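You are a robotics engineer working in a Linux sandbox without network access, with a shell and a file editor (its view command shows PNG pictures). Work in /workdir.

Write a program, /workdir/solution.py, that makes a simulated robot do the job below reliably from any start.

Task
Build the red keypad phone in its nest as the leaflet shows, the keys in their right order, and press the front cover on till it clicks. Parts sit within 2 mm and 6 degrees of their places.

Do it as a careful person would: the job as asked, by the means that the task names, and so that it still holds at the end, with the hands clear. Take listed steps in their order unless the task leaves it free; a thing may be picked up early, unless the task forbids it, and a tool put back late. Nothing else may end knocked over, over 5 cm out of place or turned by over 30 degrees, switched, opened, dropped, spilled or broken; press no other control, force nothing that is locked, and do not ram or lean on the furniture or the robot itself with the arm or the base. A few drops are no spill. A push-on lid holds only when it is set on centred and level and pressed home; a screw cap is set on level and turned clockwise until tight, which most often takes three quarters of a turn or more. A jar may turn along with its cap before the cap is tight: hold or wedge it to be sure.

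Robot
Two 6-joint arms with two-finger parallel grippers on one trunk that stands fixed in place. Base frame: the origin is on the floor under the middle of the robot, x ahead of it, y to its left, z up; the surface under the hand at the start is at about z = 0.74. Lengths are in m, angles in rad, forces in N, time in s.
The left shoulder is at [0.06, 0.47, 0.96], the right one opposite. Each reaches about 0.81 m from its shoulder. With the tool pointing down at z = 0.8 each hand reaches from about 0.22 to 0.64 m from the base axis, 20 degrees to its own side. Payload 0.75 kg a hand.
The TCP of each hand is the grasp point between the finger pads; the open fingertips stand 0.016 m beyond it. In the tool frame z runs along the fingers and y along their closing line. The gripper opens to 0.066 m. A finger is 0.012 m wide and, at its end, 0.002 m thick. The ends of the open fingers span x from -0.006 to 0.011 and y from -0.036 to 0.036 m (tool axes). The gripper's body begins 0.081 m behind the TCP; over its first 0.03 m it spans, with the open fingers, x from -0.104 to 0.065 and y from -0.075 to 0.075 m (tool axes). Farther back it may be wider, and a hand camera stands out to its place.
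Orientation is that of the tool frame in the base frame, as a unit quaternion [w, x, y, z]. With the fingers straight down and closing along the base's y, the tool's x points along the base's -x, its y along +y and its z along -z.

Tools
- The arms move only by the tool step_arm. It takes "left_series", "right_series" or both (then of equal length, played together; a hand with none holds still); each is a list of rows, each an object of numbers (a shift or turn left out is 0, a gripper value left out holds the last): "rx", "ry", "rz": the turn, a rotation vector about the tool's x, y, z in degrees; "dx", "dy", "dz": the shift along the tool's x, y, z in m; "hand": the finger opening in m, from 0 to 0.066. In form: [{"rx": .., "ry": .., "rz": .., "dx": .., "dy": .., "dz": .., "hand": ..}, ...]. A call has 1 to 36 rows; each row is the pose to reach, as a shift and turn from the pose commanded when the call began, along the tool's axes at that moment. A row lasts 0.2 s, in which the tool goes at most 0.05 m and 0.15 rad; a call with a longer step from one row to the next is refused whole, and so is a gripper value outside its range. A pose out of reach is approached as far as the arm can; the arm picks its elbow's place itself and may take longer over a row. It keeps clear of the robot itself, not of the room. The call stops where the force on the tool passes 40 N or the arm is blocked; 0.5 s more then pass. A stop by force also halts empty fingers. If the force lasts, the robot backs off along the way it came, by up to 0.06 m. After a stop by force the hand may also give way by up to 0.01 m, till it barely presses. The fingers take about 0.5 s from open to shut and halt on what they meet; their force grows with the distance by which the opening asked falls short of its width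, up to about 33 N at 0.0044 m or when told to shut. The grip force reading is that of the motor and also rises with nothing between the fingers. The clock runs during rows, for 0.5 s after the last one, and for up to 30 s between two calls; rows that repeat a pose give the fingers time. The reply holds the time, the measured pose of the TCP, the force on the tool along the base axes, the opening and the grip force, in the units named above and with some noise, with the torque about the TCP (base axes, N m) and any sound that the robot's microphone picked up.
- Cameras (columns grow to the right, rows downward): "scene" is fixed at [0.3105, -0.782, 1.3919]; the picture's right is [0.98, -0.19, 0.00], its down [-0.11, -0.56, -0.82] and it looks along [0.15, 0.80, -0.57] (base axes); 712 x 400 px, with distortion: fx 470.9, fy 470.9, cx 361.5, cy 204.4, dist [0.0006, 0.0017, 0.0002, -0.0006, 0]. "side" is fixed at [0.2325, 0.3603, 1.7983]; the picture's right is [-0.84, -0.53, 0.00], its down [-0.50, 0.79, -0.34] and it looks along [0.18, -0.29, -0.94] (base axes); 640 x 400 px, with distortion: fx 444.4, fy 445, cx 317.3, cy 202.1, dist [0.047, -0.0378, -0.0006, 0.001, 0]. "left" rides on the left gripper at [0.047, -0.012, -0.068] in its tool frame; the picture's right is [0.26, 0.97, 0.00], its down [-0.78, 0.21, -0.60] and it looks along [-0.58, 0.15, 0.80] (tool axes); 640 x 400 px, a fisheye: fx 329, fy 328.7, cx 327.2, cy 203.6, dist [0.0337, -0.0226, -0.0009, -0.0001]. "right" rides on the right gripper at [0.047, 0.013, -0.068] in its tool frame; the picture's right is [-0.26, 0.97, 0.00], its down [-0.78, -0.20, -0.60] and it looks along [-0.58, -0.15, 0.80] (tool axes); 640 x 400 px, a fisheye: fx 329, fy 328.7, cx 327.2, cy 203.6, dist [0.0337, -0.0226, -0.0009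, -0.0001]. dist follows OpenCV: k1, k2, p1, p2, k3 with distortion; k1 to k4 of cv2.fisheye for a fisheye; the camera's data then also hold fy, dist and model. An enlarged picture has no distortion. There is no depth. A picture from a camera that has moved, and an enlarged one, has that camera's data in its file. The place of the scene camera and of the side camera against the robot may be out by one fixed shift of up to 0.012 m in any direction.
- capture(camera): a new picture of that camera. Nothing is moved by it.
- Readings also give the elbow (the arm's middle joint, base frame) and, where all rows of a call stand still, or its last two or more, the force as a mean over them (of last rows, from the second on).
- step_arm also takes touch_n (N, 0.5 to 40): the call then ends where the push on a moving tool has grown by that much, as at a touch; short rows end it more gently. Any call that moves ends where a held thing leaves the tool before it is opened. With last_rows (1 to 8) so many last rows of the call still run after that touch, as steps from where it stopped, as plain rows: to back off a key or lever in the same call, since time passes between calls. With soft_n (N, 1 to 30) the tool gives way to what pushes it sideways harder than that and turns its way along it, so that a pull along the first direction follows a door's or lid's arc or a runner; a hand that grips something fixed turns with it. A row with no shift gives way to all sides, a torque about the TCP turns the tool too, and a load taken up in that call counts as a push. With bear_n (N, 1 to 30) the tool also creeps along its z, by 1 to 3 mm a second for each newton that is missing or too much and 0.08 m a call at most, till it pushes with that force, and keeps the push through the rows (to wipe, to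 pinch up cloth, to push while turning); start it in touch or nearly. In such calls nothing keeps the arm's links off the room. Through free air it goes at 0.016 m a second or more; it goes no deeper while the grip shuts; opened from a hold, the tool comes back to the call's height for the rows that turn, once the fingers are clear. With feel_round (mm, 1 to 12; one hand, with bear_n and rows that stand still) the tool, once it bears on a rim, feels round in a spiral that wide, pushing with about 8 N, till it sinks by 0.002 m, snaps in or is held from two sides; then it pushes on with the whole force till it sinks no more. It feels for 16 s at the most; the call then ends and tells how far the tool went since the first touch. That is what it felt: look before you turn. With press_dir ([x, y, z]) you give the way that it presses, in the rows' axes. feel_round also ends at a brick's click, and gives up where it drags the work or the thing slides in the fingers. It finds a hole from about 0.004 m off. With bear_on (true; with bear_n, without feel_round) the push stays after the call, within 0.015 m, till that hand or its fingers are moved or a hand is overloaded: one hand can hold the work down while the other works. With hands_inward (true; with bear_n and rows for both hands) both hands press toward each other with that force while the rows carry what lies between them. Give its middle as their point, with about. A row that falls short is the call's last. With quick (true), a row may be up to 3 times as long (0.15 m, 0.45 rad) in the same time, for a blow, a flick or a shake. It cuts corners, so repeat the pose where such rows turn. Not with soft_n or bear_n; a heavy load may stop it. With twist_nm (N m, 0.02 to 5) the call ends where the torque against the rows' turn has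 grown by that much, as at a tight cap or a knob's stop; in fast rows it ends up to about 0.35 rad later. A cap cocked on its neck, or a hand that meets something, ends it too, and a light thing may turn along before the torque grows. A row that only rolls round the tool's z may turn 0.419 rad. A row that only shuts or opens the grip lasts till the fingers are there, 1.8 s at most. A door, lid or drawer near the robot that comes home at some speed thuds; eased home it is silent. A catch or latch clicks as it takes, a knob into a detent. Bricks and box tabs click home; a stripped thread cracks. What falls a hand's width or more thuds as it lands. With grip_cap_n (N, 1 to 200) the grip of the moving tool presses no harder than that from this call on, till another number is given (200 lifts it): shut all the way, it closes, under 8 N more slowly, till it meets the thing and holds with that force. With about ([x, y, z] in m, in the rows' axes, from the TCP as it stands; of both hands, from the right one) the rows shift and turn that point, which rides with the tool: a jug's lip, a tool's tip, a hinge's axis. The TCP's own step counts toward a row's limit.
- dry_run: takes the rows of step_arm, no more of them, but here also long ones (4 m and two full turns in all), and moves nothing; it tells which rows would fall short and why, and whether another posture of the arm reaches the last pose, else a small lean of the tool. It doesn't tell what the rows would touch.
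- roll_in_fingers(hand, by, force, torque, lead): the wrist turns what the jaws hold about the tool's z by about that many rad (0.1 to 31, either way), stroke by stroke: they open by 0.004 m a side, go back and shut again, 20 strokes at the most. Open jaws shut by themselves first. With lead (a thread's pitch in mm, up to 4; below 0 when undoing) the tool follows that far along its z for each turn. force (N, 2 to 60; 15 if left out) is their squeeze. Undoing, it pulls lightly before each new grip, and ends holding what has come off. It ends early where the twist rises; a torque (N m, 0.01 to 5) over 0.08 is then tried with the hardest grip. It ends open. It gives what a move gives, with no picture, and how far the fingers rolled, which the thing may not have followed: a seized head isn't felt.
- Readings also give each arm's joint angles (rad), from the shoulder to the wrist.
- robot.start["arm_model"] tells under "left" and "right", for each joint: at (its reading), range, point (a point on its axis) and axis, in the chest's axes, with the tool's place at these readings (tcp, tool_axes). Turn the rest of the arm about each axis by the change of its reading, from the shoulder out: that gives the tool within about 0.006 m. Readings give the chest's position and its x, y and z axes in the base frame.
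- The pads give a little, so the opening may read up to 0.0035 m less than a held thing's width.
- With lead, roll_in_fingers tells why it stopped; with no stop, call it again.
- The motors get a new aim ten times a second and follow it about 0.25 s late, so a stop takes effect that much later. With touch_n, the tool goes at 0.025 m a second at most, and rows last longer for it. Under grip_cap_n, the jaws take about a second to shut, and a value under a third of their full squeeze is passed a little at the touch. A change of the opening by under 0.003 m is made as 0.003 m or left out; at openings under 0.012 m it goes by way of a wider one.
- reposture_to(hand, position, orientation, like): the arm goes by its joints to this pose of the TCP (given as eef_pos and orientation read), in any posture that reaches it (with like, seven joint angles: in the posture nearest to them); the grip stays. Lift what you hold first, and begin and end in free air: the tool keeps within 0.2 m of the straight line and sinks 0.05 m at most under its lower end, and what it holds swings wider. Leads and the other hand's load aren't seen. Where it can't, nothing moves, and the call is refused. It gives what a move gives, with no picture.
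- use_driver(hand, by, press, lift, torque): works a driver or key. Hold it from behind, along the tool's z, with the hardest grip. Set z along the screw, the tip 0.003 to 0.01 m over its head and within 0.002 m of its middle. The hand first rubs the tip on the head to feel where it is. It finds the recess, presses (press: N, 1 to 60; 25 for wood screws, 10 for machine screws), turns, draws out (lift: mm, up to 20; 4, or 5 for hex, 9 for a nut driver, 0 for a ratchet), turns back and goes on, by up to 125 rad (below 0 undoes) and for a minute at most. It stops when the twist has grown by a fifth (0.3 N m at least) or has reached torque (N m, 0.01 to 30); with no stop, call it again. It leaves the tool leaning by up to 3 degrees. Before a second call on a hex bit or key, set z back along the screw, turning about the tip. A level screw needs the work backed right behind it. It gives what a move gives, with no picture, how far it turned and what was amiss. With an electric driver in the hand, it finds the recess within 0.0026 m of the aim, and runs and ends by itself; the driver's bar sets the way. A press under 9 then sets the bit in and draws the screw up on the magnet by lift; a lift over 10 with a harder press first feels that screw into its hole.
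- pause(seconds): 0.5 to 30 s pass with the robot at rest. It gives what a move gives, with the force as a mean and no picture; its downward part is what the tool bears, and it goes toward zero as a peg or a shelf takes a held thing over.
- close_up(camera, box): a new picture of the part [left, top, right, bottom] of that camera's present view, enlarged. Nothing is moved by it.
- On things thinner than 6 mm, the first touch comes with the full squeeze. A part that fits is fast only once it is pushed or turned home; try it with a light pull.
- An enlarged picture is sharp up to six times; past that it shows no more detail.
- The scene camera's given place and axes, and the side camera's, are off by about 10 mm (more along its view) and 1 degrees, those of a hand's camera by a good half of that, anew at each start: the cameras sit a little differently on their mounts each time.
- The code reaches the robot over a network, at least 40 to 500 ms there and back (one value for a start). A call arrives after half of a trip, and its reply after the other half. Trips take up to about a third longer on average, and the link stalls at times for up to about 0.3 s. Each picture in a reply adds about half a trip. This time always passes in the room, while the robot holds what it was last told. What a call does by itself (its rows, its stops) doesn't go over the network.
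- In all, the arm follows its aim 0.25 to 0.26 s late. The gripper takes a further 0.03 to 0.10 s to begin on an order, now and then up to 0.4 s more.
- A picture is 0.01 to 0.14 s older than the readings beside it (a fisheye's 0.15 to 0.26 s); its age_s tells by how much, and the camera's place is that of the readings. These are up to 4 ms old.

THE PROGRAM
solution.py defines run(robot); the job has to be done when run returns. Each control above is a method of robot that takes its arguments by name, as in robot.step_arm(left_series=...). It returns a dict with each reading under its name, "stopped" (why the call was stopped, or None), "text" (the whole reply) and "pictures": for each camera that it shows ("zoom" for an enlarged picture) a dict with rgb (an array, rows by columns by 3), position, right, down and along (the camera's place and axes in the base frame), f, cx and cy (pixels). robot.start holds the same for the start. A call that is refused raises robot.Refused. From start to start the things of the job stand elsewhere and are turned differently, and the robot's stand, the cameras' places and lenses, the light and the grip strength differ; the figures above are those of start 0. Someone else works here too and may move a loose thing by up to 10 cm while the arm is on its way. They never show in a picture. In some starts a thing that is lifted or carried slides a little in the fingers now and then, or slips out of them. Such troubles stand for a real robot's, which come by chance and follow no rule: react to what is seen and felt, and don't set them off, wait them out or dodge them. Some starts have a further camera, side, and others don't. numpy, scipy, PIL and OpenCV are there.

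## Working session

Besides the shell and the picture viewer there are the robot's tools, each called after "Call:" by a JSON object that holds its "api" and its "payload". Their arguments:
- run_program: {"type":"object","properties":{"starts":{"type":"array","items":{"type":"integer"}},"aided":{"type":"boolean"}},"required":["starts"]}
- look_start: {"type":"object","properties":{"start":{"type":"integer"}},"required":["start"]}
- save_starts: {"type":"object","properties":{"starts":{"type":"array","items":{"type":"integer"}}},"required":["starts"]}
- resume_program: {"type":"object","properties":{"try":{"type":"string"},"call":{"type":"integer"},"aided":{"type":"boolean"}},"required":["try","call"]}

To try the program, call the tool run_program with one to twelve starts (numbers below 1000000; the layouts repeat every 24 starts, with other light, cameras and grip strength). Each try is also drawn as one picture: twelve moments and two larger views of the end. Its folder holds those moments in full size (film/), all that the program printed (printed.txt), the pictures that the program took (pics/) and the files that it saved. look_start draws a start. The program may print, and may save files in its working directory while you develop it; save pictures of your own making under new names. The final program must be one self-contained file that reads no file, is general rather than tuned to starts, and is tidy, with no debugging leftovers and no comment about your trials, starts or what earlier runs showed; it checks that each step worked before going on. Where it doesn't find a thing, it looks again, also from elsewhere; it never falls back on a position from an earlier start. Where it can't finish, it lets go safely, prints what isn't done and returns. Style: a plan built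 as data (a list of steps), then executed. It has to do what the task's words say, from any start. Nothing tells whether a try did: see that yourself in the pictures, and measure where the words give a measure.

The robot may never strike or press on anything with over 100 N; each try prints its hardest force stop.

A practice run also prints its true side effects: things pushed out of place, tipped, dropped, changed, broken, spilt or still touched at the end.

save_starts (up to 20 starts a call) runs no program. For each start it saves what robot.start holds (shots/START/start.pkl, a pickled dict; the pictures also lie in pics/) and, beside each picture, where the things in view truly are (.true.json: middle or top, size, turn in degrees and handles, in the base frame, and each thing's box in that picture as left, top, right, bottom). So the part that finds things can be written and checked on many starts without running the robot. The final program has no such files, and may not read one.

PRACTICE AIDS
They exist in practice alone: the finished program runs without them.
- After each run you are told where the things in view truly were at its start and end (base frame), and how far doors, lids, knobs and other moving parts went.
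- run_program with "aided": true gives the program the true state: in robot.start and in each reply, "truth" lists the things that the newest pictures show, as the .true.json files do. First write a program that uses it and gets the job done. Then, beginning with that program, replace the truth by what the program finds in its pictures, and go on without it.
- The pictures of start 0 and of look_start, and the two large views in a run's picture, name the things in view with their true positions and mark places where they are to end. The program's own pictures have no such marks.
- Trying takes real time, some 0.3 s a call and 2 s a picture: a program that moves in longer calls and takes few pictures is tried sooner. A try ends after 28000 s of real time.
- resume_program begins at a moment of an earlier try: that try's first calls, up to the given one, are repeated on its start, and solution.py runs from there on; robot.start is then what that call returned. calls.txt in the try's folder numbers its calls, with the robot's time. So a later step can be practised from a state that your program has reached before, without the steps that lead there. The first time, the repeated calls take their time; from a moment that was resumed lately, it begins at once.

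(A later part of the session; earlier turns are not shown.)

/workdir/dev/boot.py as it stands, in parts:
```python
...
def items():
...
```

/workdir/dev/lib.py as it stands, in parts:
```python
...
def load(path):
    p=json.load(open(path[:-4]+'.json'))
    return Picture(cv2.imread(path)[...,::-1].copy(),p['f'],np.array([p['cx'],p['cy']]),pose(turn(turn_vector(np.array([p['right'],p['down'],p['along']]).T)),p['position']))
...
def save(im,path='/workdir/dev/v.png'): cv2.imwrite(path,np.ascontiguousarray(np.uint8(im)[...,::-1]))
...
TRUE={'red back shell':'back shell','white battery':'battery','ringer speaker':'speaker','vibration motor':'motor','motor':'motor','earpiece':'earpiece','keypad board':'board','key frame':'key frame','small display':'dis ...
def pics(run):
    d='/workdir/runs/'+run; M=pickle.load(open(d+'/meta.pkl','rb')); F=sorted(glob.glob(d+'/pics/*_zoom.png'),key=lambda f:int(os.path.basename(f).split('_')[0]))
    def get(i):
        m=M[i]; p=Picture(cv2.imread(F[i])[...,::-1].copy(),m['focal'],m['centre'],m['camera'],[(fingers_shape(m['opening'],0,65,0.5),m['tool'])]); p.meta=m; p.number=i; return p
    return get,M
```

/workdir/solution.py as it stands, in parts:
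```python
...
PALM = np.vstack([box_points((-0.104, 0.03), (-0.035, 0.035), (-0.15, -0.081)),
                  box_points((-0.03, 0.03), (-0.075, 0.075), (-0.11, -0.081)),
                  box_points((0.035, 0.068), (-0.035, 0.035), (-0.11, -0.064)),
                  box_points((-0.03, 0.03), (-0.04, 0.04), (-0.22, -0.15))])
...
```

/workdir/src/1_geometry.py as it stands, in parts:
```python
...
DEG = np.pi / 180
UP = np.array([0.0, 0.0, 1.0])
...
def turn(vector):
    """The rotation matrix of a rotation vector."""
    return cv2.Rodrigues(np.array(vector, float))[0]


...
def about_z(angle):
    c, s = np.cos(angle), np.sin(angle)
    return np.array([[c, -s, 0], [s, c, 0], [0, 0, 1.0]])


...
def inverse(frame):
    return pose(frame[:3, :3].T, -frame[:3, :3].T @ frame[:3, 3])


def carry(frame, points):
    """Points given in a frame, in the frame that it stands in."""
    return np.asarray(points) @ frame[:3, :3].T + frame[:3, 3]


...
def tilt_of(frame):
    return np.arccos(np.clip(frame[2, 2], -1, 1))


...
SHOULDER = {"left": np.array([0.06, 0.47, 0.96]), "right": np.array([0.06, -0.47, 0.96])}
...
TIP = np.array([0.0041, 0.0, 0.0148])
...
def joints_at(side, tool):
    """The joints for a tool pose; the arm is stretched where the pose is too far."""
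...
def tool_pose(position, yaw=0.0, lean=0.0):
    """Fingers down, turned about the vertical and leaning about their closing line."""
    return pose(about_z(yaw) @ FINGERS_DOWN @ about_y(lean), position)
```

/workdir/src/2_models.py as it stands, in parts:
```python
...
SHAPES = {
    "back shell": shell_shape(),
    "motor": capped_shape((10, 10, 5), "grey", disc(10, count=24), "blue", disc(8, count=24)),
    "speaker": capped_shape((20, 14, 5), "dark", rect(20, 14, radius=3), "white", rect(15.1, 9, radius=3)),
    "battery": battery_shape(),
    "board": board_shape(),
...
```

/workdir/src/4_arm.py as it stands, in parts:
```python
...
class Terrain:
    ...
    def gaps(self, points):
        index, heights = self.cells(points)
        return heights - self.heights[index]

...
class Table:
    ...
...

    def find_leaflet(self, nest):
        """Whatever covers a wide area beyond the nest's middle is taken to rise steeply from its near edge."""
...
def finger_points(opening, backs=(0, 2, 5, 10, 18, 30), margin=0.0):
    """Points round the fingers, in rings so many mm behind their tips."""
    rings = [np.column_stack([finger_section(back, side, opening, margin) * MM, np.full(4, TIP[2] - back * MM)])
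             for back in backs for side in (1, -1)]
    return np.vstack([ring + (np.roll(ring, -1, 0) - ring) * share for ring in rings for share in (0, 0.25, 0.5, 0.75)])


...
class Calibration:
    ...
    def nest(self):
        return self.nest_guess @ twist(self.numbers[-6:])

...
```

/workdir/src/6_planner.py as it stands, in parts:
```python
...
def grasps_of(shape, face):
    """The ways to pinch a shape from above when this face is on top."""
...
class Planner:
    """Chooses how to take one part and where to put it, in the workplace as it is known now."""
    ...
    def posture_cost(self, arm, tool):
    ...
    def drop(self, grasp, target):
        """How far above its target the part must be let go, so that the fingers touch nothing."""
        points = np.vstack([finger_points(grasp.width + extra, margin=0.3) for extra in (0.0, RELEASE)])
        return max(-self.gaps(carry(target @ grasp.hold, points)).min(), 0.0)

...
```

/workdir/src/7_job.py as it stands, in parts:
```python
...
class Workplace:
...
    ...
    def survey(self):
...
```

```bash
    Seat("row 789", "key frame", (0, -8, 0), 2.4),
    Seat("row *0#", "key frame", (0, -19, 0), 2.4),
    Seat("front cover", "back shell", (0, 0, SHELL_RIM), 8.8)]
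SEATS = {step.part: step for step in PLAN if isinstance(step, Seat)}


# ---------------------------------------------------------------- the workplace

TABLE_HEIGHT = 0.74
OVERVIEWS = ((0.45, 0.1, 25), (0.45, 0.1, 55), (0.48, 0.22, 25), (0.42, 0.02, 35))
NEST_VIEWS = (((0, 0, 1), 2.2), ((-0.7, 0, 1), -0.8), ((0, 0.7, 1), 0.7), ((-0.5, 0.5, 1), -2.4),
              ((-0.6, -0.3, 1), 0.8), ((0.3, 0.5, 1), 2.4), ((-0.9, 0.2, 1), 2.6))
SURVEY_X = (0.37, 0.52, 0.67)
SURVEY_Y = {"left": (0.48, 0.33, 0.18), "right": (0.02, -0.11, -0.24, -0.38)}
SURVEY_SHIFTS = ((0, 0), (-0.07, 0.07), (0.06, -0.06))


def side_for(point):
    return "left" if point[1] > -0.02 else "right"


class Workplace:
    """The arms, the table, the nest and the parts, as far as they have been measured."""

    def __init__(self, robot):
        self.table = Table(TABLE_HEIGHT)
        self.arms = {side: Arm(robot, side, self.table) for side in ("right", "left")}
        self.calibration = Calibration(list(self.arms.values()))
        self.nest = self.active = None
        self.seated, self.loose = [], {}
        self.surveys = 0

    def use(self, side):
        """The arm on this side, with the other one out of its way."""
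        if self.active != side:
            self.arms["left" if side == "right" else "right"].park()
            self.active = side
        return self.arms[side]

    def seat_of(self, name):
        if name == "nest":
            return self.nest
        return self.seat_of(SEATS[name].support) @ pose(None, np.array(SEATS[name].at) * MM)

    @property
    def built(self):
        return [(NEST, self.nest)] + [(SHAPES[name], self.seat_of(name)) for name in self.seated]

    def loose_things(self, but=None):
        return [(SHAPES[name], places[0].pose) for name, places in self.loose.items() if places and name != but]

    def remember(self, name, places):
        self.loose[name] = places
        self.table.furnish(self.loose_things())

    def sight_nest(self, arm, picture, known):
        guesses = [Estimate(self.calibration.nest, spread(0.004, 2 * DEG))] if known else []
        for attempt in range(2):
            seen = max((recognise(picture, {"nest": NEST}, guess)[1] for guess in guesses),
                       key=lambda estimate: estimate.score, default=None)
            if seen and seen.score > 0.5 and (seen.pose[:3, 1] @ self.calibration.nest[:3, 1] > 0.9
                                              or not self.calibration.has_nest):
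                if not self.calibration.has_nest:
                    self.calibration.guess_nest(seen.pose, TABLE_HEIGHT)
                self.calibration.add(arm, picture, seen, of_nest=True)
                return True
            guesses = search(picture, NEST, "top", TABLE_HEIGHT)
        return False

    def calibrate(self, side):
        arm, sign = self.use(side), 1 if side == "left" else -1
        fingers_seen = nest_seen = False
        for number, (x, y, lean) in enumerate(OVERVIEWS):
            if number >= 2 and fingers_seen and nest_seen:
                break
            arm.go(joints_at(side, tool_pose([x, y * sign, TABLE_HEIGHT + 0.24], np.pi, lean * DEG)), WIDE_OPEN)
            fingers_seen = fingers_seen or self.calibration.add_fingers(arm)
            picture = arm.photo()
            nest_seen |= self.sight_nest(arm, picture, nest_seen)
            picture.camera = arm.tool @ arm.mount
            self.table.note(picture)
        if not (fingers_seen and nest_seen):
            raise Trouble("the %s camera does not find the nest and its own fingers" % side)
        self.table.find_leaflet(self.calibration.nest)
        sights = 0
        for (x, y, z), spin in NEST_VIEWS:
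            picture = arm.look(self.calibration.nest[:3, 3], 0.19, 0.1, (x, y * sign, z), spin * sign)
            sights += self.sight_nest(arm, picture, True)
        if sights < 4:
            raise Trouble("the %s arm could not be calibrated" % side)
        self.nest = self.calibration.nest
        self.table.height = self.nest[2, 3]

    def survey(self):
        """Picture the whole working area, from other places than last time, and find all loose parts."""
        shift, pictures = SURVEY_SHIFTS[self.surveys % len(SURVEY_SHIFTS)], []
        for side in sorted(SURVEY_Y, key=lambda side: side != self.active):
            arm = self.use(side)
            for number, y in enumerate(SURVEY_Y[side]):
                for x in SURVEY_X[::(-1) ** number]:
                    pictures.append(arm.look(np.array([x + shift[0], y + shift[1], self.table.height]), 0.22, 0.125))
        self.table.redraw(pictures, afresh=self.surveys == 0)
        self.table.find_leaflet(self.nest)
        self.surveys += 1
        self.loose = find_parts(pictures, [name for name in SEATS if name not in self.seated], {}, self.table)
        self.table.furnish(self.loose_things())

    def inspect(self, name, guess):
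        """Look closely from two sides at what lies near a guess. True if it is the named part."""
        centre, shape = middle_of(name, guess), SHAPES[name]
        arm = self.use(side_for(centre))
        inward = unit((SHOULDER[arm.side] - centre) * (1, 1, 0))
        pictures = [arm.look(centre, 0.135 + 0.5 * shape.radius, shape.radius + 0.025,
                             UP + 0.15 * inward + aside * np.cross(UP, inward)) for aside in (-0.4, 0.4)]
        for picture in pictures:
            self.table.note(picture)
        sure, member, seen = study(pictures, name, guess.loosened(2 * MM, 3 * DEG), self.table.height, self.built)
        if sure <= 0 or not rests_near(member, seen, self.table.height):
            return False
        if face_up(seen.pose) != "top":
            member = name
        if member not in self.seated:
            self.remember(member, [squared_up(member, seen, self.seat_of(member))])
        return member == name

    def look_round(self, name, centre):
        """Where a part may be that has gone from a place."""
        arm = self.use(side_for(centre))
        pictures = [arm.look(centre + (x, y, 0), 0.22, 0.125) for x, y in ((-0.05, -0.05), (-0.05, 0.05), (0.04, 0))]
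        for picture in pictures:
            self.table.note(picture)
        known = {other: places[0] for other, places in self.loose.items() if places and other != name}
        return find_parts(pictures, [name], known, self.table, with_nest=True).get(name, [])

    def locate(self, name):
        """A part's estimate, from a close look; it is searched for, farther and farther afield, if need be."""
        last = [middle_of(name, seen) for seen in self.loose.get(name, [])[:1]]
        searches = [functools.partial(self.look_round, name, centre) for centre in last] + [None] * len(SURVEY_SHIFTS)
        guesses = self.loose.get(name, [])
        while not any(self.inspect(name, guess) for guess in guesses[:3]):
            self.remember(name, [])
            if not searches:
                raise Trouble("the %s is not to be found" % name)
            nearby = searches.pop(0)
            if not nearby:
                self.survey()
            guesses = nearby() if nearby else self.loose.get(name, [])
        return self.loose[name][0]


# ---------------------------------------------------------------- handling the parts

GRIP_FORCE = 14
HOLD_DOUBT = (1.0 * MM, 3 * DEG)
MOVES_PER_PART = 10


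def corner_gap(shape, first, second):
    """How far the corners of a shape in one pose are from those in another, sideways and upward."""
    gaps = carry(second, shape.corners) - carry(first, shape.corners)
    return np.linalg.norm(gaps[:, :2], axis=1).max(), np.abs(gaps[:, 2]).max()


class Handling:
    """Brings one part from wherever it lies into its seat."""

    def __init__(self, place, step):
        self.place, self.step, self.name, self.shape = place, step, step.part, SHAPES[step.part]
        self.arm = self.held = self.width = None
        self.failed = []

    def sight(self, guess, doubt=(2 * MM, 3 * DEG), behind=None, picture=None):
        """The part near a guess in a picture from where the hand is now."""
        picture = picture or self.arm.photo(middle_of(self.name, guess), self.shape.radius + 0.008)
        behind = self.place.built if behind is None else behind
        seen = fit(picture, self.shape, guess, behind, start=guess.loosened(*doubt))
        if conviction(picture, self.name, seen) <= 0:
            _, seen = recognise(picture, {self.name: self.shape}, guess.loosened(4 * MM, 12 * DEG), behind)
            if conviction(picture, self.name, seen) <= 0:
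                raise Lost("the %s is not where it should be" % self.name)
        return squared_up(self.name, seen, guess.pose)

    def sight_support(self, place):
        """The frame that moves the known phone onto the one in a picture that is taken from here."""
        support = self.step.support
        shape, known = SHAPES.get(support, NEST), self.place.seat_of(support)
        picture = self.arm.photo(self.place.seat_of(self.name)[:3, 3], max(self.shape.radius, 0.035) + 0.01)
        number = (["nest"] + self.place.seated).index(support)
        picture.hiding = [*self.place.built[number + 1:], (self.shape, place), *picture.hiding]
        guess = Estimate(known, spread(np.array([1, 1, 0.6]) * MM, np.array([0.3, 0.3, 1]) * DEG))
        seen = fit(picture, shape, guess, self.place.built[:number], start=guess.loosened(1 * MM, 0))
        return seen.pose @ inverse(known) if seen.score > 0.4 else np.eye(4)

    def check_hold(self):
        """Measure how the part sits in the fingers."""
        tool = self.arm.tool
        self.held = self.sight(self.held.moved(tool).loosened(*HOLD_DOUBT)).moved(inverse(tool))
        self.arm.load = carry(self.held.pose, self.shape.corners)
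        if self.arm.opening < self.width - 4 * MM:
            raise Lost("the %s is not in the fingers" % self.name)

    def pick(self, move, seen):
        arm = self.arm = self.place.use(move.arm.side)
        tool = seen.pose @ move.grasp.hold
        away = unit(UP - tool[:3, 1] * tool[2, 1])
        hover = arm.solve(shifted(tool, away * HOVER))
        arm.go(arm.solve(shifted(tool, UP * HOVER)) if hover is None else hover, WIDE_OPEN)
        seen = self.sight(seen.loosened(0.6 * MM, 0.4 * DEG))
        self.place.loose[self.name] = [seen]
        if max(corner_gap(self.shape, tool @ inverse(move.grasp.hold), seen.pose)) > 5 * MM:
            raise Lost("the %s has moved" % self.name)
        tool = seen.pose @ move.grasp.hold
        lowest = carry(tool, finger_points(move.grasp.width))[:, 2].min() - self.place.table.height
        arm.slide(shifted(tool, away * 0.012), move.opening)
        arm.settle(shifted(tool, away * 0.008), TIP, 1.0 * MM, 2 * MM, 1.5 * DEG)
        if lowest < 0.9 * MM:
            arm.slide(shifted(tool, -UP * 2 * MM))
            miss = arm.settle(tool, TIP, 1.0 * MM, 1.0 * MM, 1.5 * DEG, press=2 * MM, tries=10)
        else:
            arm.slide(tool)
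            miss = arm.settle(tool, TIP, 0.8 * MM, 0.45 * MM, 1.5 * DEG)
        if miss[2] < -2.5 * MM:
            raise Trouble("the fingers do not get down beside the %s" % self.name)
        arm.grip(0.0, grip_cap_n=GRIP_FORCE)
        self.width, self.held = move.grasp.width, seen.moved(inverse(arm.tool))
        self.held.pose[1, 3] -= carry(self.held.pose, self.shape.middle)[1]
        if not -4 * MM < arm.opening - self.width < 2.5 * MM:
            raise Trouble("the fingers have missed the %s" % self.name)
        arm.slide(shifted(arm.tool, UP * HOVER))
        self.check_hold()

    def let_go(self):
        """Open the fingers a little and draw them away upward."""
        arm = self.arm
        if self.held is not None:
            self.place.loose[self.name] = [self.held.moved(arm.tool).loosened(*HOLD_DOUBT)]
            self.held, arm.load = None, np.zeros((0, 3))
            arm.grip(max(arm.opening, self.width) + RELEASE, grip_cap_n=200)
        arm.slide(shifted(arm.tool, UP * HOVER))

    def grasp(self):
        return Grasp(inverse(self.held.pose), self.width)

    def carry_over(self, target, height):
        """Bring the held part this high above a target and measure its hold again."""
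        arm, goal = self.arm, target @ inverse(self.held.pose)
        joints = arm.solve(shifted(goal, UP * HOVER))
        if joints is None:
            raise Trouble("the %s cannot be put down as it is held" % self.name)
        arm.go(joints)
        arm.slide(shifted(goal, UP * height))
        self.check_hold()

    def put_on_table(self, planner, target):
        self.carry_over(target, 0.015)
        goal = shifted(target @ inverse(self.held.pose), UP * planner.drop(self.grasp(), target))
        point = carry(self.held.pose, self.shape.middle)
        self.arm.slide(shifted(goal, -UP * 1.5 * MM))
        self.arm.settle(goal, point, 3 * MM, 0.7 * MM, 2.5 * DEG, press=1.5 * MM, tries=8)
        self.let_go()

    def put_in_seat(self, planner):
        arm, guide = self.arm, self.step.guide * MM
        angle = float(np.clip(0.45 * MM / self.shape.radius, 0.45 * DEG, 1.5 * DEG))
        self.carry_over(planner.seat, guide + 0.008)
        for attempt in range(3):
            seat = self.sight_support(arm.tool @ self.held.pose) @ planner.seat
            goal = shifted(seat @ inverse(self.held.pose), UP * planner.drop(self.grasp(), planner.seat))
            point = self.held.pose[:3, 3]
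            arm.settle(shifted(goal, UP * (guide + 3 * MM)), point, 0.5 * MM, 1.5 * MM, angle)
            arm.slide(shifted(goal, -UP * 1 * MM))
            miss = arm.settle(goal, point, 0.6 * MM, 0.7 * MM, 1.5 * angle, press=1 * MM, tries=12)
            if -miss[2] < 1.2 * MM or attempt == 2:
                break
            arm.slide(shifted(goal, UP * (guide + 0.008)))
            self.check_hold()
        self.let_go()

    def is_seated(self):
        """Whether the part that was just let go lies in its seat."""
        self.arm.grip(WIDE_OPEN)
        seat = self.place.seat_of(self.name)
        seen = self.sight(Estimate(seat, spread(1 * MM, 4 * DEG)))
        self.place.loose[self.name] = [seen]
        sideways, upward = corner_gap(self.shape, self.sight_support(seen.pose) @ seat, seen.pose)
        return sideways < 1.3 * MM and upward < 1.4 * MM

    def run(self):
        for _ in range(MOVES_PER_PART):
            seen = self.place.locate(self.name)
            planner = Planner(self.place, self.step)
            move = planner.best_move(seen.pose, self.failed)
            try:
                self.pick(move, seen)
                if not move.to_seat:
                    self.put_on_table(planner, move.target)
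                    continue
                self.put_in_seat(planner)
                if self.is_seated():
                    self.place.seated.append(self.name)
                    self.place.remember(self.name, [])
                    return
            except Trouble as trouble:
                self.recover(trouble, move)
        raise Trouble("the %s could not be seated" % self.name)

    def recover(self, trouble, move):
        self.failed.append(move)
        self.let_go()
E
python - <<'E'
p='/workdir/src/4_arm.py'; s=open(p).read()
s=s.replace('''    def find_leaflet(self, nest):''','''    def redraw(self, pictures):
        """Forget what was known and go by these pictures."""
        self.bare[:] = self.seen[:] = False
        for picture in pictures:
            self.note(picture)

    def find_leaflet(self, nest):''')
open(p,'w').write(s)
p='/workdir/src/7_job.py'; s=open(p).read()
s=s.replace("self.table.redraw(pictures, afresh=self.surveys == 0)","self.table.redraw(pictures)")
open(p,'w').write(s)
E
cd dev; cat > p1.py <<'E'
from lib import *
L=pickle.load(open('layouts.pkl','rb'))
class R:
    def __init__(s):
        s.start=pickle.load(open('../shots/0/start.pkl','rb'))
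for r in sys.argv[1:]:
    get,M=pics(r); P=[get(i) for i in pickle.load(open('../runs/%s/survey.pkl'%r,'rb'))]
    C=pickle.load(open('../runs/%s/cal.pkl'%r,'rb'))
    w=Workplace(R()); w.nest=C['nest']; w.table.height=w.nest[2,3]; w.table.redraw(P); w.table.find_leaflet(w.nest)
    t0=time.process_time()
    w.loose=find_parts(P,list(SHAPES),{},w.table); print(r,'%.0f'%(time.process_time()-t0),{k:len(v) for k,v in w.loose.items() if len(v)>1})
    for st in PLAN:
        t0=time.process_time()
        if st.part in w.loose:
            src=w.loose[st.part][0]; src=squared_up(st.part,src,w.seat_of(st.part)).pose
            low=carry(src,SHAPES[st.part].corners)[:,2].min()-w.table.height
            src=shifted(src,UP*((0.011 if st.part in SYMMETRY or low>.005 else 0)-low))
            out=[]
            for k in range(4):
                pl=Planner(w,st)
                try: m=pl.best_move(src,[])
                except Trouble as e: out.append(str(e)); break
                h=m.grasp.hold; out.append('%s%s c%.1f w%.0f o%.0f lean%.0f tip%s tilt%.0f/%.0f'%(m.arm.side[0],'>seat' if m.to_seat else '>'+face_up(m.target),m.cost,m.grasp.width*1e3,m.opening*1e3,np.degrees(np.arcsin(h[2,0])),np.round(carry(h,TIP)*1e3).astype(int),180-tilt_of(src@h)/DEG,180-tilt_of(m.target@h)/DEG))
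                if m.to_seat: break
                f=face_up(m.target); src=resting(SHAPES[st.part],about_z(yaw_of(m.target))@FACES[f],np.append(m.target[:2,3],w.table.height))
            print('  %-11s %.1fs'%(st.part,time.process_time()-t0),' | '.join(out))
        w.seated.append(st.part); w.loose.pop(st.part,None)
E
python p1.py 017_start0 017_start9
```

```text
017_start0 19 {'call row': 2, 'earpiece': 2}
  back shell  0.4s l>seat c0.6 w56 o66 lean10 tip[0 0 2] tilt10/10
  motor       0.1s l>seat c5.3 w10 o20 lean40 tip[3 0 6] tilt41/40
  speaker     0.1s l>seat c1.7 w14 o24 lean25 tip[1 0 3] tilt24/25
  battery     0.2s l>seat c1.0 w34 o44 lean-10 tip[0 0 2] tilt9/10
  board       0.2s l>seat c8.4 w50 o57 lean0 tip[  0 -50   0] tilt14/0
  earpiece    0.1s no arm reaches the seat of the earpiece
  display     0.2s no hand can take the display where it lies
  key frame   0.4s r>top c8.2 w49 o59 lean0 tip[0 0 0] tilt1/0 | l>seat c1.7 w49 o59 lean5 tip[0 0 0] tilt5/5
  call row    0.7s r>top c9.6 w9 o19 lean40 tip[10  0  5] tilt20/40 | l>seat c0.8 w41 o51 lean10 tip[0 0 3] tilt10/10
  row 123     0.2s l>seat c2.8 w41 o51 lean35 tip[0 1 5] tilt34/35
  row 456     0.6s r>top c10.0 w41 o45 lean35 tip[0 1 5] tilt31/35 | l>seat c0.7 w41 o51 lean5 tip[0 0 3] tilt5/5
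  row 789     0.7s r>top c6.2 w9 o19 lean0 tip[0 0 2] tilt2/0 | l>seat c0.7 w41 o51 lean5 tip[0 0 3] tilt5/5
  row *0#     0.7s r>top c6.4 w9 o19 lean15 tip[0 0 3] tilt15/15 | l>seat c0.7 w41 o51 lean0 tip[0 0 3] tilt0/0
  front cover 1.3s r>top c6.2 w56 o66 lean5 tip[0 0 4] tilt5/5 | l>seat c0.6 w56 o66 lean10 tip[0 0 3] tilt10/10
017_start9 33 {'earpiece': 2, 'call row': 5, 'row 456': 6}
  back shell  0.3s r>seat c6.0 w56 o66 lean-40 tip[  0 -38   5] tilt44/40
  motor       0.1s no arm reaches the seat of the motor
  speaker     0.1s l>seat c4.0 w20 o30 lean35 tip[0 2 5] tilt34/35
  battery     0.2s l>seat c1.0 w34 o44 lean20 tip[0 0 3] tilt20/20
  board       0.1s l>seat c9.1 w50 o57 lean10 tip[  0 -48   1] tilt16/10
  earpiece    0.1s no arm reaches the seat of the earpiece
  display     0.2s no hand can take the display where it lies
  key frame   0.1s r>seat c5.2 w49 o59 lean30 tip[  0 -21   3] tilt30/30
  call row    1.5s r>near side c34.3 w41 o51 lean-35 tip[0 0 3] tilt32/40 | r>top c12.4 w41 o51 lean-65 tip[ 0 -2  3] tilt25/35 | l>seat c1.7 w41 o51 lean25 tip[0 1 5] tilt25/25
  row 123     0.8s r>top c6.7 w9 o19 lean0 tip[0 0 2] tilt2/0 | l>seat c1.2 w41 o51 lean20 tip[0 0 4] tilt20/20
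  row 456     0.6s r>near side c34.4 w41 o51 lean-30 tip[0 0 4] tilt31/45 | r>seat c5.6 w41 o51 lean45 tip[0 2 6] tilt45/45
  row 789     0.7s r>top c6.7 w41 o51 lean0 tip[0 0 2] tilt19/0 | l>seat c1.0 w41 o51 lean15 tip[0 0 4] tilt15/15
  row *0#     0.2s r>seat c2.5 w41 o51 lean30 tip[0 1 5] tilt34/30
  front cover 0.3s r>seat c2.7 w56 o66 lean30 tip[  0 -53   5] tilt30/30
```

```bash
cd /workdir/dev; export OMP_NUM_THREADS=1 OPENBLAS_NUM_THREADS=1; cat > t.py <<'E'
from lib import *
class R:
    def __init__(s): s.start=pickle.load(open('../shots/0/start.pkl','rb'))
for r in ['017_start9','017_start0']:
    get,M=pics(r); P=[get(i) for i in pickle.load(open('../runs/%s/survey.pkl'%r,'rb'))]
    C=pickle.load(open('../runs/%s/cal.pkl'%r,'rb'))
    w=Workplace(R()); w.nest=C['nest']; w.table.height=w.nest[2,3]; w.table.redraw(P); w.table.find_leaflet(w.nest)
    print(r,w.nest[:3,3],'leaflet from x',[0.1+np.argmax(w.table.leaflet[:,j]>0)*1e-3 for j in(700,750,800,850)])
    w.seated=['back shell']
    for name in ['motor','earpiece','display']:
        pl=Planner(w,SEATS[name]); 
        for side in ['left','right']:
          for q in range(4):
            o=[]
            for lean in (25,30,35,40,45,50):
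                t=tool_pose((0,0,0),q*np.pi/2,lean*DEG); t[:3,3]=pl.seat[:3,3]+UP*.004-t[:3,:3]@TIP
                j=joints_at(side,t); d=np.linalg.norm(t[:3,3]-.2*t[:3,2]-SHOULDER[side])
                o.append('%d:d%.0f,e%.2f,p%.2f,r%.0f'%(lean,d*1e3,j[2],j[4],pl.gaps(carry(t,PALM)).min()*1e3))
            if d<0.61: print(name,side,q,' '.join(o))
E
python t.py
```

```text
017_start9 [0.53 0.02 0.74] leaflet from x [np.float64(0.708), np.float64(0.708), np.float64(0.708), np.float64(0.1)]
motor left 1 25:d627,e0.20,p1.30,r55 30:d617,e0.20,p1.25,r43 35:d609,e0.20,p1.21,r30 40:d602,e0.42,p1.07,r18 45:d596,e0.56,p1.00,r5 50:d591,e0.64,p0.96,r-7
motor left 2 25:d619,e0.20,p1.26,r55 30:d609,e0.20,p1.20,r43 35:d599,e0.50,p1.02,r30 40:d591,e0.65,p0.91,r18 45:d583,e0.74,p0.85,r5 50:d578,e0.81,p0.82,r-7
motor right 2 25:d634,e0.20,p1.27,r55 30:d623,e0.20,p1.21,r43 35:d614,e0.20,p1.16,r30 40:d606,e0.25,p1.09,r18 45:d599,e0.51,p0.95,r5 50:d593,e0.61,p0.89,r-7
motor right 3 25:d638,e0.20,p1.29,r55 30:d629,e0.20,p1.24,r43 35:d620,e0.20,p1.19,r30 40:d612,e0.20,p1.15,r18 45:d606,e0.20,p1.11,r5 50:d601,e0.45,p0.99,r-7
earpiece left 1 25:d634,e0.20,p1.33,r62 30:d625,e0.20,p1.28,r50 35:d617,e0.20,p1.23,r37 40:d610,e0.20,p1.19,r25 45:d604,e0.35,p1.11,r12 50:d600,e0.48,p1.04,r-0
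earpiece left 2 25:d621,e0.20,p1.26,r62 30:d610,e0.20,p1.20,r50 35:d600,e0.48,p1.02,r37 40:d591,e0.64,p0.90,r25 45:d583,e0.75,p0.83,r12 50:d577,e0.82,p0.79,r-0
display left 1 25:d613,e0.20,p1.32,r51 30:d603,e0.38,p1.18,r39 35:d595,e0.57,p1.06,r26 40:d588,e0.68,p0.99,r14 45:d582,e0.76,p0.94,r1 50:d577,e0.81,p0.92,r-12
display left 2 25:d604,e0.36,p1.19,r62 30:d593,e0.61,p1.02,r50 35:d583,e0.75,p0.92,r37 40:d575,e0.84,p0.84,r25 45:d567,e0.92,p0.80,r12 50:d561,e0.97,p0.78,r-1
display right 2 25:d640,e0.20,p1.29,r62 30:d630,e0.20,p1.23,r50 35:d621,e0.20,p1.18,r37 40:d613,e0.20,p1.13,r25 45:d606,e0.23,p1.08,r12 50:d600,e0.47,p0.96,r-1
display right 3 25:d641,e0.20,p1.30,r62 30:d632,e0.20,p1.24,r50 35:d622,e0.20,p1.19,r37 40:d615,e0.20,p1.14,r25 45:d608,e0.20,p1.10,r12 50:d602,e0.42,p0.99,r-1
017_start0 [0.54 0.08 0.74] leaflet from x [np.float64(0.1), np.float64(0.1), np.float64(0.708), np.float64(0.7)]
motor left 1 25:d602,e0.44,p1.22,r55 30:d594,e0.60,p1.11,r43 35:d586,e0.71,p1.03,r30 40:d580,e0.78,p0.99,r18 45:d575,e0.83,p0.96,r5 50:d572,e0.87,p0.96,r-7
motor left 2 25:d584,e0.74,p0.98,r55 30:d573,e0.86,p0.87,r43 35:d562,e0.96,p0.78,r30 40:d553,e1.04,p0.72,r18 45:d545,e1.10,p0.69,r5 50:d539,e1.15,p0.68,r-7
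earpiece left 1 25:d610,e0.20,p1.36,r62 30:d602,e0.41,p1.22,r49 35:d596,e0.57,p1.12,r26 40:d590,e0.66,p1.07,r14 45:d585,e0.72,p1.03,r1 50:d582,e0.76,p1.02,r-11
earpiece left 2 25:d588,e0.69,p1.00,r62 30:d575,e0.83,p0.88,r50 35:d564,e0.94,p0.78,r37 40:d555,e1.03,p0.71,r25 45:d546,e1.09,p0.66,r12 50:d539,e1.15,p0.65,r-0
display left 1 25:d588,e0.69,p1.12,r62 30:d580,e0.78,p1.04,r50 35:d573,e0.86,p0.99,r30 40:d567,e0.92,p0.96,r14 45:d562,e0.96,p0.94,r1 50:d559,e0.99,p0.94,r-7
display left 2 25:d569,e0.90,p0.91,r62 30:d557,e1.01,p0.81,r50 35:d547,e1.09,p0.73,r37 40:d537,e1.16,p0.68,r25 45:d529,e1.22,p0.65,r12 50:d522,e1.26,p0.66,r-1
```

```bash
cd /workdir/dev; export OMP_NUM_THREADS=1 OPENBLAS_NUM_THREADS=1; cat > t.py <<'E'
from lib import *
class R:
    def __init__(s): s.start=pickle.load(open('../shots/0/start.pkl','rb'))
for r in ['017_start9']:
    get,M=pics(r); P=[get(i) for i in pickle.load(open('../runs/%s/survey.pkl'%r,'rb'))]
    C=pickle.load(open('../runs/%s/cal.pkl'%r,'rb'))
    w=Workplace(R()); w.nest=C['nest']; w.table.height=w.nest[2,3]; w.table.redraw(P); w.table.find_leaflet(w.nest)
    w.seated=['back shell']
    pl=Planner(w,SEATS['motor'])
    for g in grasps_of(pl.shape,'top'):
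        t=pl.seat@g.hold
        if abs(np.degrees(np.pi-tilt_of(t))-40)<1 and t[0,2]>.5:
            pts=carry(t,finger_points(g.width,margin=0.3)); ga=pl.gaps(pts); k=ga.argmin()
            print(carry(g.hold,TIP)*1e3,'%.2f %.2f'%(g.cost,pl.drop(g,pl.seat)*1e3),pl.posture_cost(w.arms['left'],t),carry(inverse(pl.seat),pts[k])*1e3,ga[k]*1e3)
    h=pl.terrains[1].heights; save(np.dstack([np.clip(h*1e3*12,0,255)]*3))
E
python t.py
```

```text
[0.   0.85 3.21] 2.52 2.89 inf [ 6.55 -3.21 -0.19] -2.8928358775943686
[0.   2.52 6.01] 4.59 0.09 inf [-6.55 -1.54  2.61] -0.09283587759434386
[0.   2.04 5.21] 3.55 0.89 inf [ 6.55 -2.02  1.81] -0.8928358775943668
[0.   1.63 4.51] 3.04 1.59 inf [ 6.55 -2.43  1.11] -1.5928358775944007
[0.   0.85 3.21] 0.78 2.89 inf [ 6.55 -3.21 -0.19] -2.8928358775943686
[0.   2.52 6.01] 2.85 0.09 inf [-6.55 -1.54  2.61] -0.09283587759434386
[0.   2.04 5.21] 1.80 0.89 inf [ 6.55 -2.02  1.81] -0.8928358775943668
[0.   1.63 4.51] 1.29 1.59 inf [ 6.55 -2.43  1.11] -1.5928358775944007
```

```bash
cd /workdir/dev; export OMP_NUM_THREADS=1 OPENBLAS_NUM_THREADS=1; sed -i "s/print(carry(g.hold,TIP).*/print(joints_at('left',t),pl.gaps(carry(t,PALM)).min(),t[:3,3]*1e3,t[:3,2])/" t.py; python t.py | sed -n '1p;5p'
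```

```text
[-0.89  1.24  0.61  0.67  0.92 -1.19] 0.019399776144271685 [563.02   9.69 767.34] [ 0.65 -0.01 -0.76]
[-0.9   1.22  0.66  0.69  0.9   1.91] 0.016303660904328443 [556.76   9.74 762.05] [ 0.65 -0.01 -0.76]
```

```bash
cd /workdir/dev; export OMP_NUM_THREADS=1 OPENBLAS_NUM_THREADS=1; cat > t2.py <<'E'
from lib import *
s=pickle.load(open('../shots/0/start.pkl','rb'))
m=s['arm_model']['left']; print([j['range'] for j in m['joints']] if 'joints' in m else m)
# reach map for the hardest seats
for name,p in [('motor',(0.574,0.0055,0.7525)),('ear',(0.5924,0.02,0.7585)),('spk',(0.574,0.0305,0.7525)),('disp',(0.567,0.02,0.7585))]:
  for side in('left','right'):
    for yaw in (180,150,135,120,90,210,225,270):
        o=[]
        for lean in (25,30,35,40,45):
            t=tool_pose((0,0,0),yaw*DEG,lean*DEG); low=TIP+np.array([-np.sign(t[2,0])*.003,0,0]); t[:3,3]=np.array(p)-t[:3,:3]@low
            j=joints_at(side,t); o.append('%d:s%.2f,e%.2f'%(lean,j[1],j[2]))
        if j[2]>0.5 and name in('motor','ear'): print(name,side,yaw,' '.join(o))
E
python t2.py
```

```text
{'at': [0.68522, 0.04084, 0.0, 1.6551, 0.0, 1.45822, 0.68347], 'range': [[-3.05433, 3.05433], [-1.81514, 1.22173], [0.0, 0.0], [0.03491, 3.10669], [-3.05433, 3.05433], [-1.8326, 2.19911], [-3.05433, 3.05433]], 'point': [[0.06, 0.47, -0.048], [0.06, 0.47, 0.0], [0.06, 0.47, 0.0], [0.1156, 0.4246, 0.2973], [0.2692, 0.299, 0.2723], [0.346, 0.2362, 0.2599], [0.345, 0.2371, 0.1551]], 'axis': [[0.0, 0.0, -1.0], [0.6328, 0.7743, 0.0], [0.0, 0.0, 0.0], [0.6328, 0.7743, 0.0], [-0.7682, 0.6279, 0.1249], [0.6328, 0.7743, 0.0], [0.0097, -0.008, 0.9999]], 'slides': [False, False, False, False, False, False, False], 'tcp': [0.3442, 0.2378, 0.0601], 'tool_axes': [[-1.0, 0.0008, 0.009], [0.0009, 1.0, 0.0079], [-0.0089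, 0.008, -0.9999]]}
motor left 180 25:s1.39,e0.20 30:s1.41,e0.20 35:s1.43,e0.20 40:s1.29,e0.51 45:s1.25,e0.64
motor left 150 25:s1.31,e0.38 30:s1.17,e0.69 35:s1.10,e0.86 40:s1.06,e0.99 45:s1.04,e1.08
motor left 135 25:s1.27,e0.45 30:s1.15,e0.72 35:s1.09,e0.89 40:s1.05,e1.02 45:s1.02,e1.11
motor left 120 25:s1.40,e0.20 30:s1.19,e0.64 35:s1.12,e0.82 40:s1.08,e0.95 45:s1.06,e1.04
motor right 210 25:s1.40,e0.20 30:s1.23,e0.57 35:s1.14,e0.78 40:s1.09,e0.92 45:s1.07,e1.02
motor right 225 25:s1.40,e0.20 30:s1.20,e0.62 35:s1.12,e0.82 40:s1.08,e0.95 45:s1.05,e1.06
ear left 180 25:s1.38,e0.20 30:s1.40,e0.20 35:s1.42,e0.20 40:s1.29,e0.50 45:s1.24,e0.64
ear left 150 25:s1.39,e0.20 30:s1.18,e0.64 35:s1.11,e0.83 40:s1.06,e0.96 45:s1.04,e1.06
ear left 135 25:s1.36,e0.25 30:s1.17,e0.67 35:s1.10,e0.85 40:s1.05,e0.98 45:s1.03,e1.08
ear left 120 25:s1.39,e0.20 30:s1.23,e0.55 35:s1.14,e0.76 40:s1.09,e0.89 45:s1.07,e1.00
ear right 210 25:s1.38,e0.20 30:s1.40,e0.20 35:s1.33,e0.37 40:s1.21,e0.66 45:s1.16,e0.81
ear right 225 25:s1.38,e0.20 30:s1.40,e0.20 35:s1.28,e0.47 40:s1.18,e0.71 45:s1.13,e0.86
```

```bash
cd /workdir/dev; export OMP_NUM_THREADS=1 OPENBLAS_NUM_THREADS=1; cat > t2.py <<'E'
from lib import *
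for name,p in [('ear',(0.5934,0.018,0.7585)),('spk',(0.575,0.0285,0.7525)),('disp',(0.568,0.018,0.7585))]:
  for side,yaw,sg in(('left',180,1),('left',90,-1),('right',180,-1),('right',270,1)):
    for roll in (0,6,12,18):
        o=[]
        for lean in (25,30,35,40,45):
          best=None
          for s in (1,-1):
            t=tool_pose((0,0,0),yaw*DEG,lean*DEG); t[:3,:3]=turn(about_z(yaw*DEG)[:,0]*s*roll*DEG)@t[:3,:3]; low=TIP+np.array([-np.sign(t[2,0])*.003,0,0]); t[:3,3]=np.array(p)-t[:3,:3]@low
            j=joints_at(side,t); r=carry(t,PALM)[:,2].min()-.74
            if best is None or j[2]>best[0][2]: best=j,r
          o.append('%d:s%.2f,r%.0f'%(lean,best[0][1],best[1]*1e3))
        if best[0][2]>0.5 and (name=='ear' or roll<7): print(name,side,yaw,'roll',roll,' '.join(o))
E
python t2.py; python - <<'E'
import pickle,glob
for f in sorted(glob.glob('/workdir/runs/01[67]*/cal.pkl')): print(pickle.load(open(f,'rb'))['nest'][:3,3].round(4),end='')
E
```

```text
ear left 180 roll 0 25:s1.38,r61 30:s1.40,r49 35:s1.42,r37 40:s1.31,r24 45:s1.25,r12
ear left 180 roll 6 25:s1.39,r57 30:s1.40,r45 35:s1.25,r33 40:s1.20,r21 45:s1.18,r8
ear left 180 roll 12 25:s1.31,r53 30:s1.20,r41 35:s1.16,r29 40:s1.13,r17 45:s1.12,r5
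ear left 180 roll 18 25:s1.18,r48 30:s1.13,r37 35:s1.10,r25 40:s1.09,r13 45:s1.09,r1
ear left 90 roll 12 25:s1.39,r53 30:s1.31,r41 35:s1.25,r29 40:s1.22,r17 45:s1.22,r5
ear left 90 roll 18 25:s1.21,r48 30:s1.17,r37 35:s1.15,r25 40:s1.15,r13 45:s1.15,r1
ear right 180 roll 12 25:s1.39,r53 30:s1.40,r41 35:s1.42,r29 40:s1.34,r17 45:s1.29,r5
ear right 180 roll 18 25:s1.40,r48 30:s1.38,r37 35:s1.27,r25 40:s1.23,r13 45:s1.22,r1
ear right 270 roll 18 25:s1.40,r48 30:s1.41,r37 35:s1.33,r25 40:s1.28,r13 45:s1.27,r1
spk left 180 roll 0 25:s1.40,r55 30:s1.28,r43 35:s1.20,r31 40:s1.17,r18 45:s1.15,r6
spk left 180 roll 6 25:s1.23,r51 30:s1.16,r39 35:s1.12,r27 40:s1.10,r15 45:s1.10,r2
spk left 90 roll 0 25:s1.39,r55 30:s1.41,r43 35:s1.41,r31 40:s1.30,r18 45:s1.26,r6
spk left 90 roll 6 25:s1.40,r51 30:s1.25,r39 35:s1.20,r27 40:s1.18,r15 45:s1.18,r2
disp left 180 roll 0 25:s1.39,r61 30:s1.31,r49 35:s1.22,r37 40:s1.18,r24 45:s1.15,r12
disp left 180 roll 6 25:s1.25,r57 30:s1.17,r45 35:s1.13,r33 40:s1.11,r21 45:s1.10,r8
disp left 90 roll 0 25:s1.39,r61 30:s1.40,r49 35:s1.37,r37 40:s1.28,r24 45:s1.24,r12
disp left 90 roll 6 25:s1.39,r57 30:s1.24,r45 35:s1.19,r33 40:s1.17,r21 45:s1.16,r8
disp right 180 roll 6 25:s1.39,r57 30:s1.40,r45 35:s1.42,r33 40:s1.29,r21 45:s1.26,r8
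disp right 270 roll 6 25:s1.39,r57 30:s1.40,r45 35:s1.42,r33 40:s1.35,r21 45:s1.30,r8
[0. 0. 0.][0.5379 0.0202 0.7383][0.541  0.0793 0.7403][0.5394 0.0259 0.7405][0.5396 0.1218 0.7384][0.5404 0.0293 0.7397][0.5348 0.0244 0.7404]
```

```bash
cd /workdir/dev; export OMP_NUM_THREADS=1 OPENBLAS_NUM_THREADS=1; cat > t2.py <<'E'
from lib import *
L=pickle.load(open('layouts.pkl','rb'))
res={}
for k,T in L.items():
    for t in T.values():
        n=TRUE[t['name']]; sh=SHAPES[n]; c=np.array(t['centre']); best=None
        for roll in (0,6,12,18,24):
            for side in('left','right'):
                for q in range(4):
                    ln,w=sh.size[q%2],sh.size[1-q%2]
                    if w>.057: continue
                    yaw=t['yaw']*DEG+q*np.pi/2
                    for lean in(-50,-45,0,15,30,40,45):
                        for s in(1,-1):
                            for off in(-1,1):
                                tl=tool_pose((0,0,0),yaw,lean*DEG); tl[:3,:3]=turn(about_z(yaw)[:,0]*s*roll*DEG)@tl[:3,:3]; low=TIP+np.array([-np.sign(tl[2,0])*.003,0,0])
                                tl[:3,3]=c+about_z(yaw)[:,0]*off*max(ln/2-.009,0)-tl[:3,:3]@low
                                j=joints_at(side,tl)
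                                if j[1]<1.21 and j[2]>.5 and carry(tl,PALM)[:,2].min()>.744: best=best or (roll,side[0],lean,round(w*1e3))
            if best: break
        if not best or best[0]>0: res.setdefault(n,[]).append('%d:%s z%d t%d'%(k,best and '%d%s%d w%d'%best,c[2]*1e3-740,t['tilt']))
for n in res: print(n,res[n])
E
python t2.py
```

```text
call row ['2:6r-45 w41 z3 t0']
front cover ['3:6r-45 w56 z4 t0', '7:6r40 w56 z4 t0', '21:None z4 t0']
display ['4:6r-50 w42 z8 t21', '9:6r-50 w34 z9 t25', '13:18r40 w34 z10 t20', '17:18r-50 w42 z13 t0']
row 456 ['4:12r-45 w41 z3 t0', '5:6r-50 w9 z4 t90', '7:12r-45 w9 z3 t0']
```

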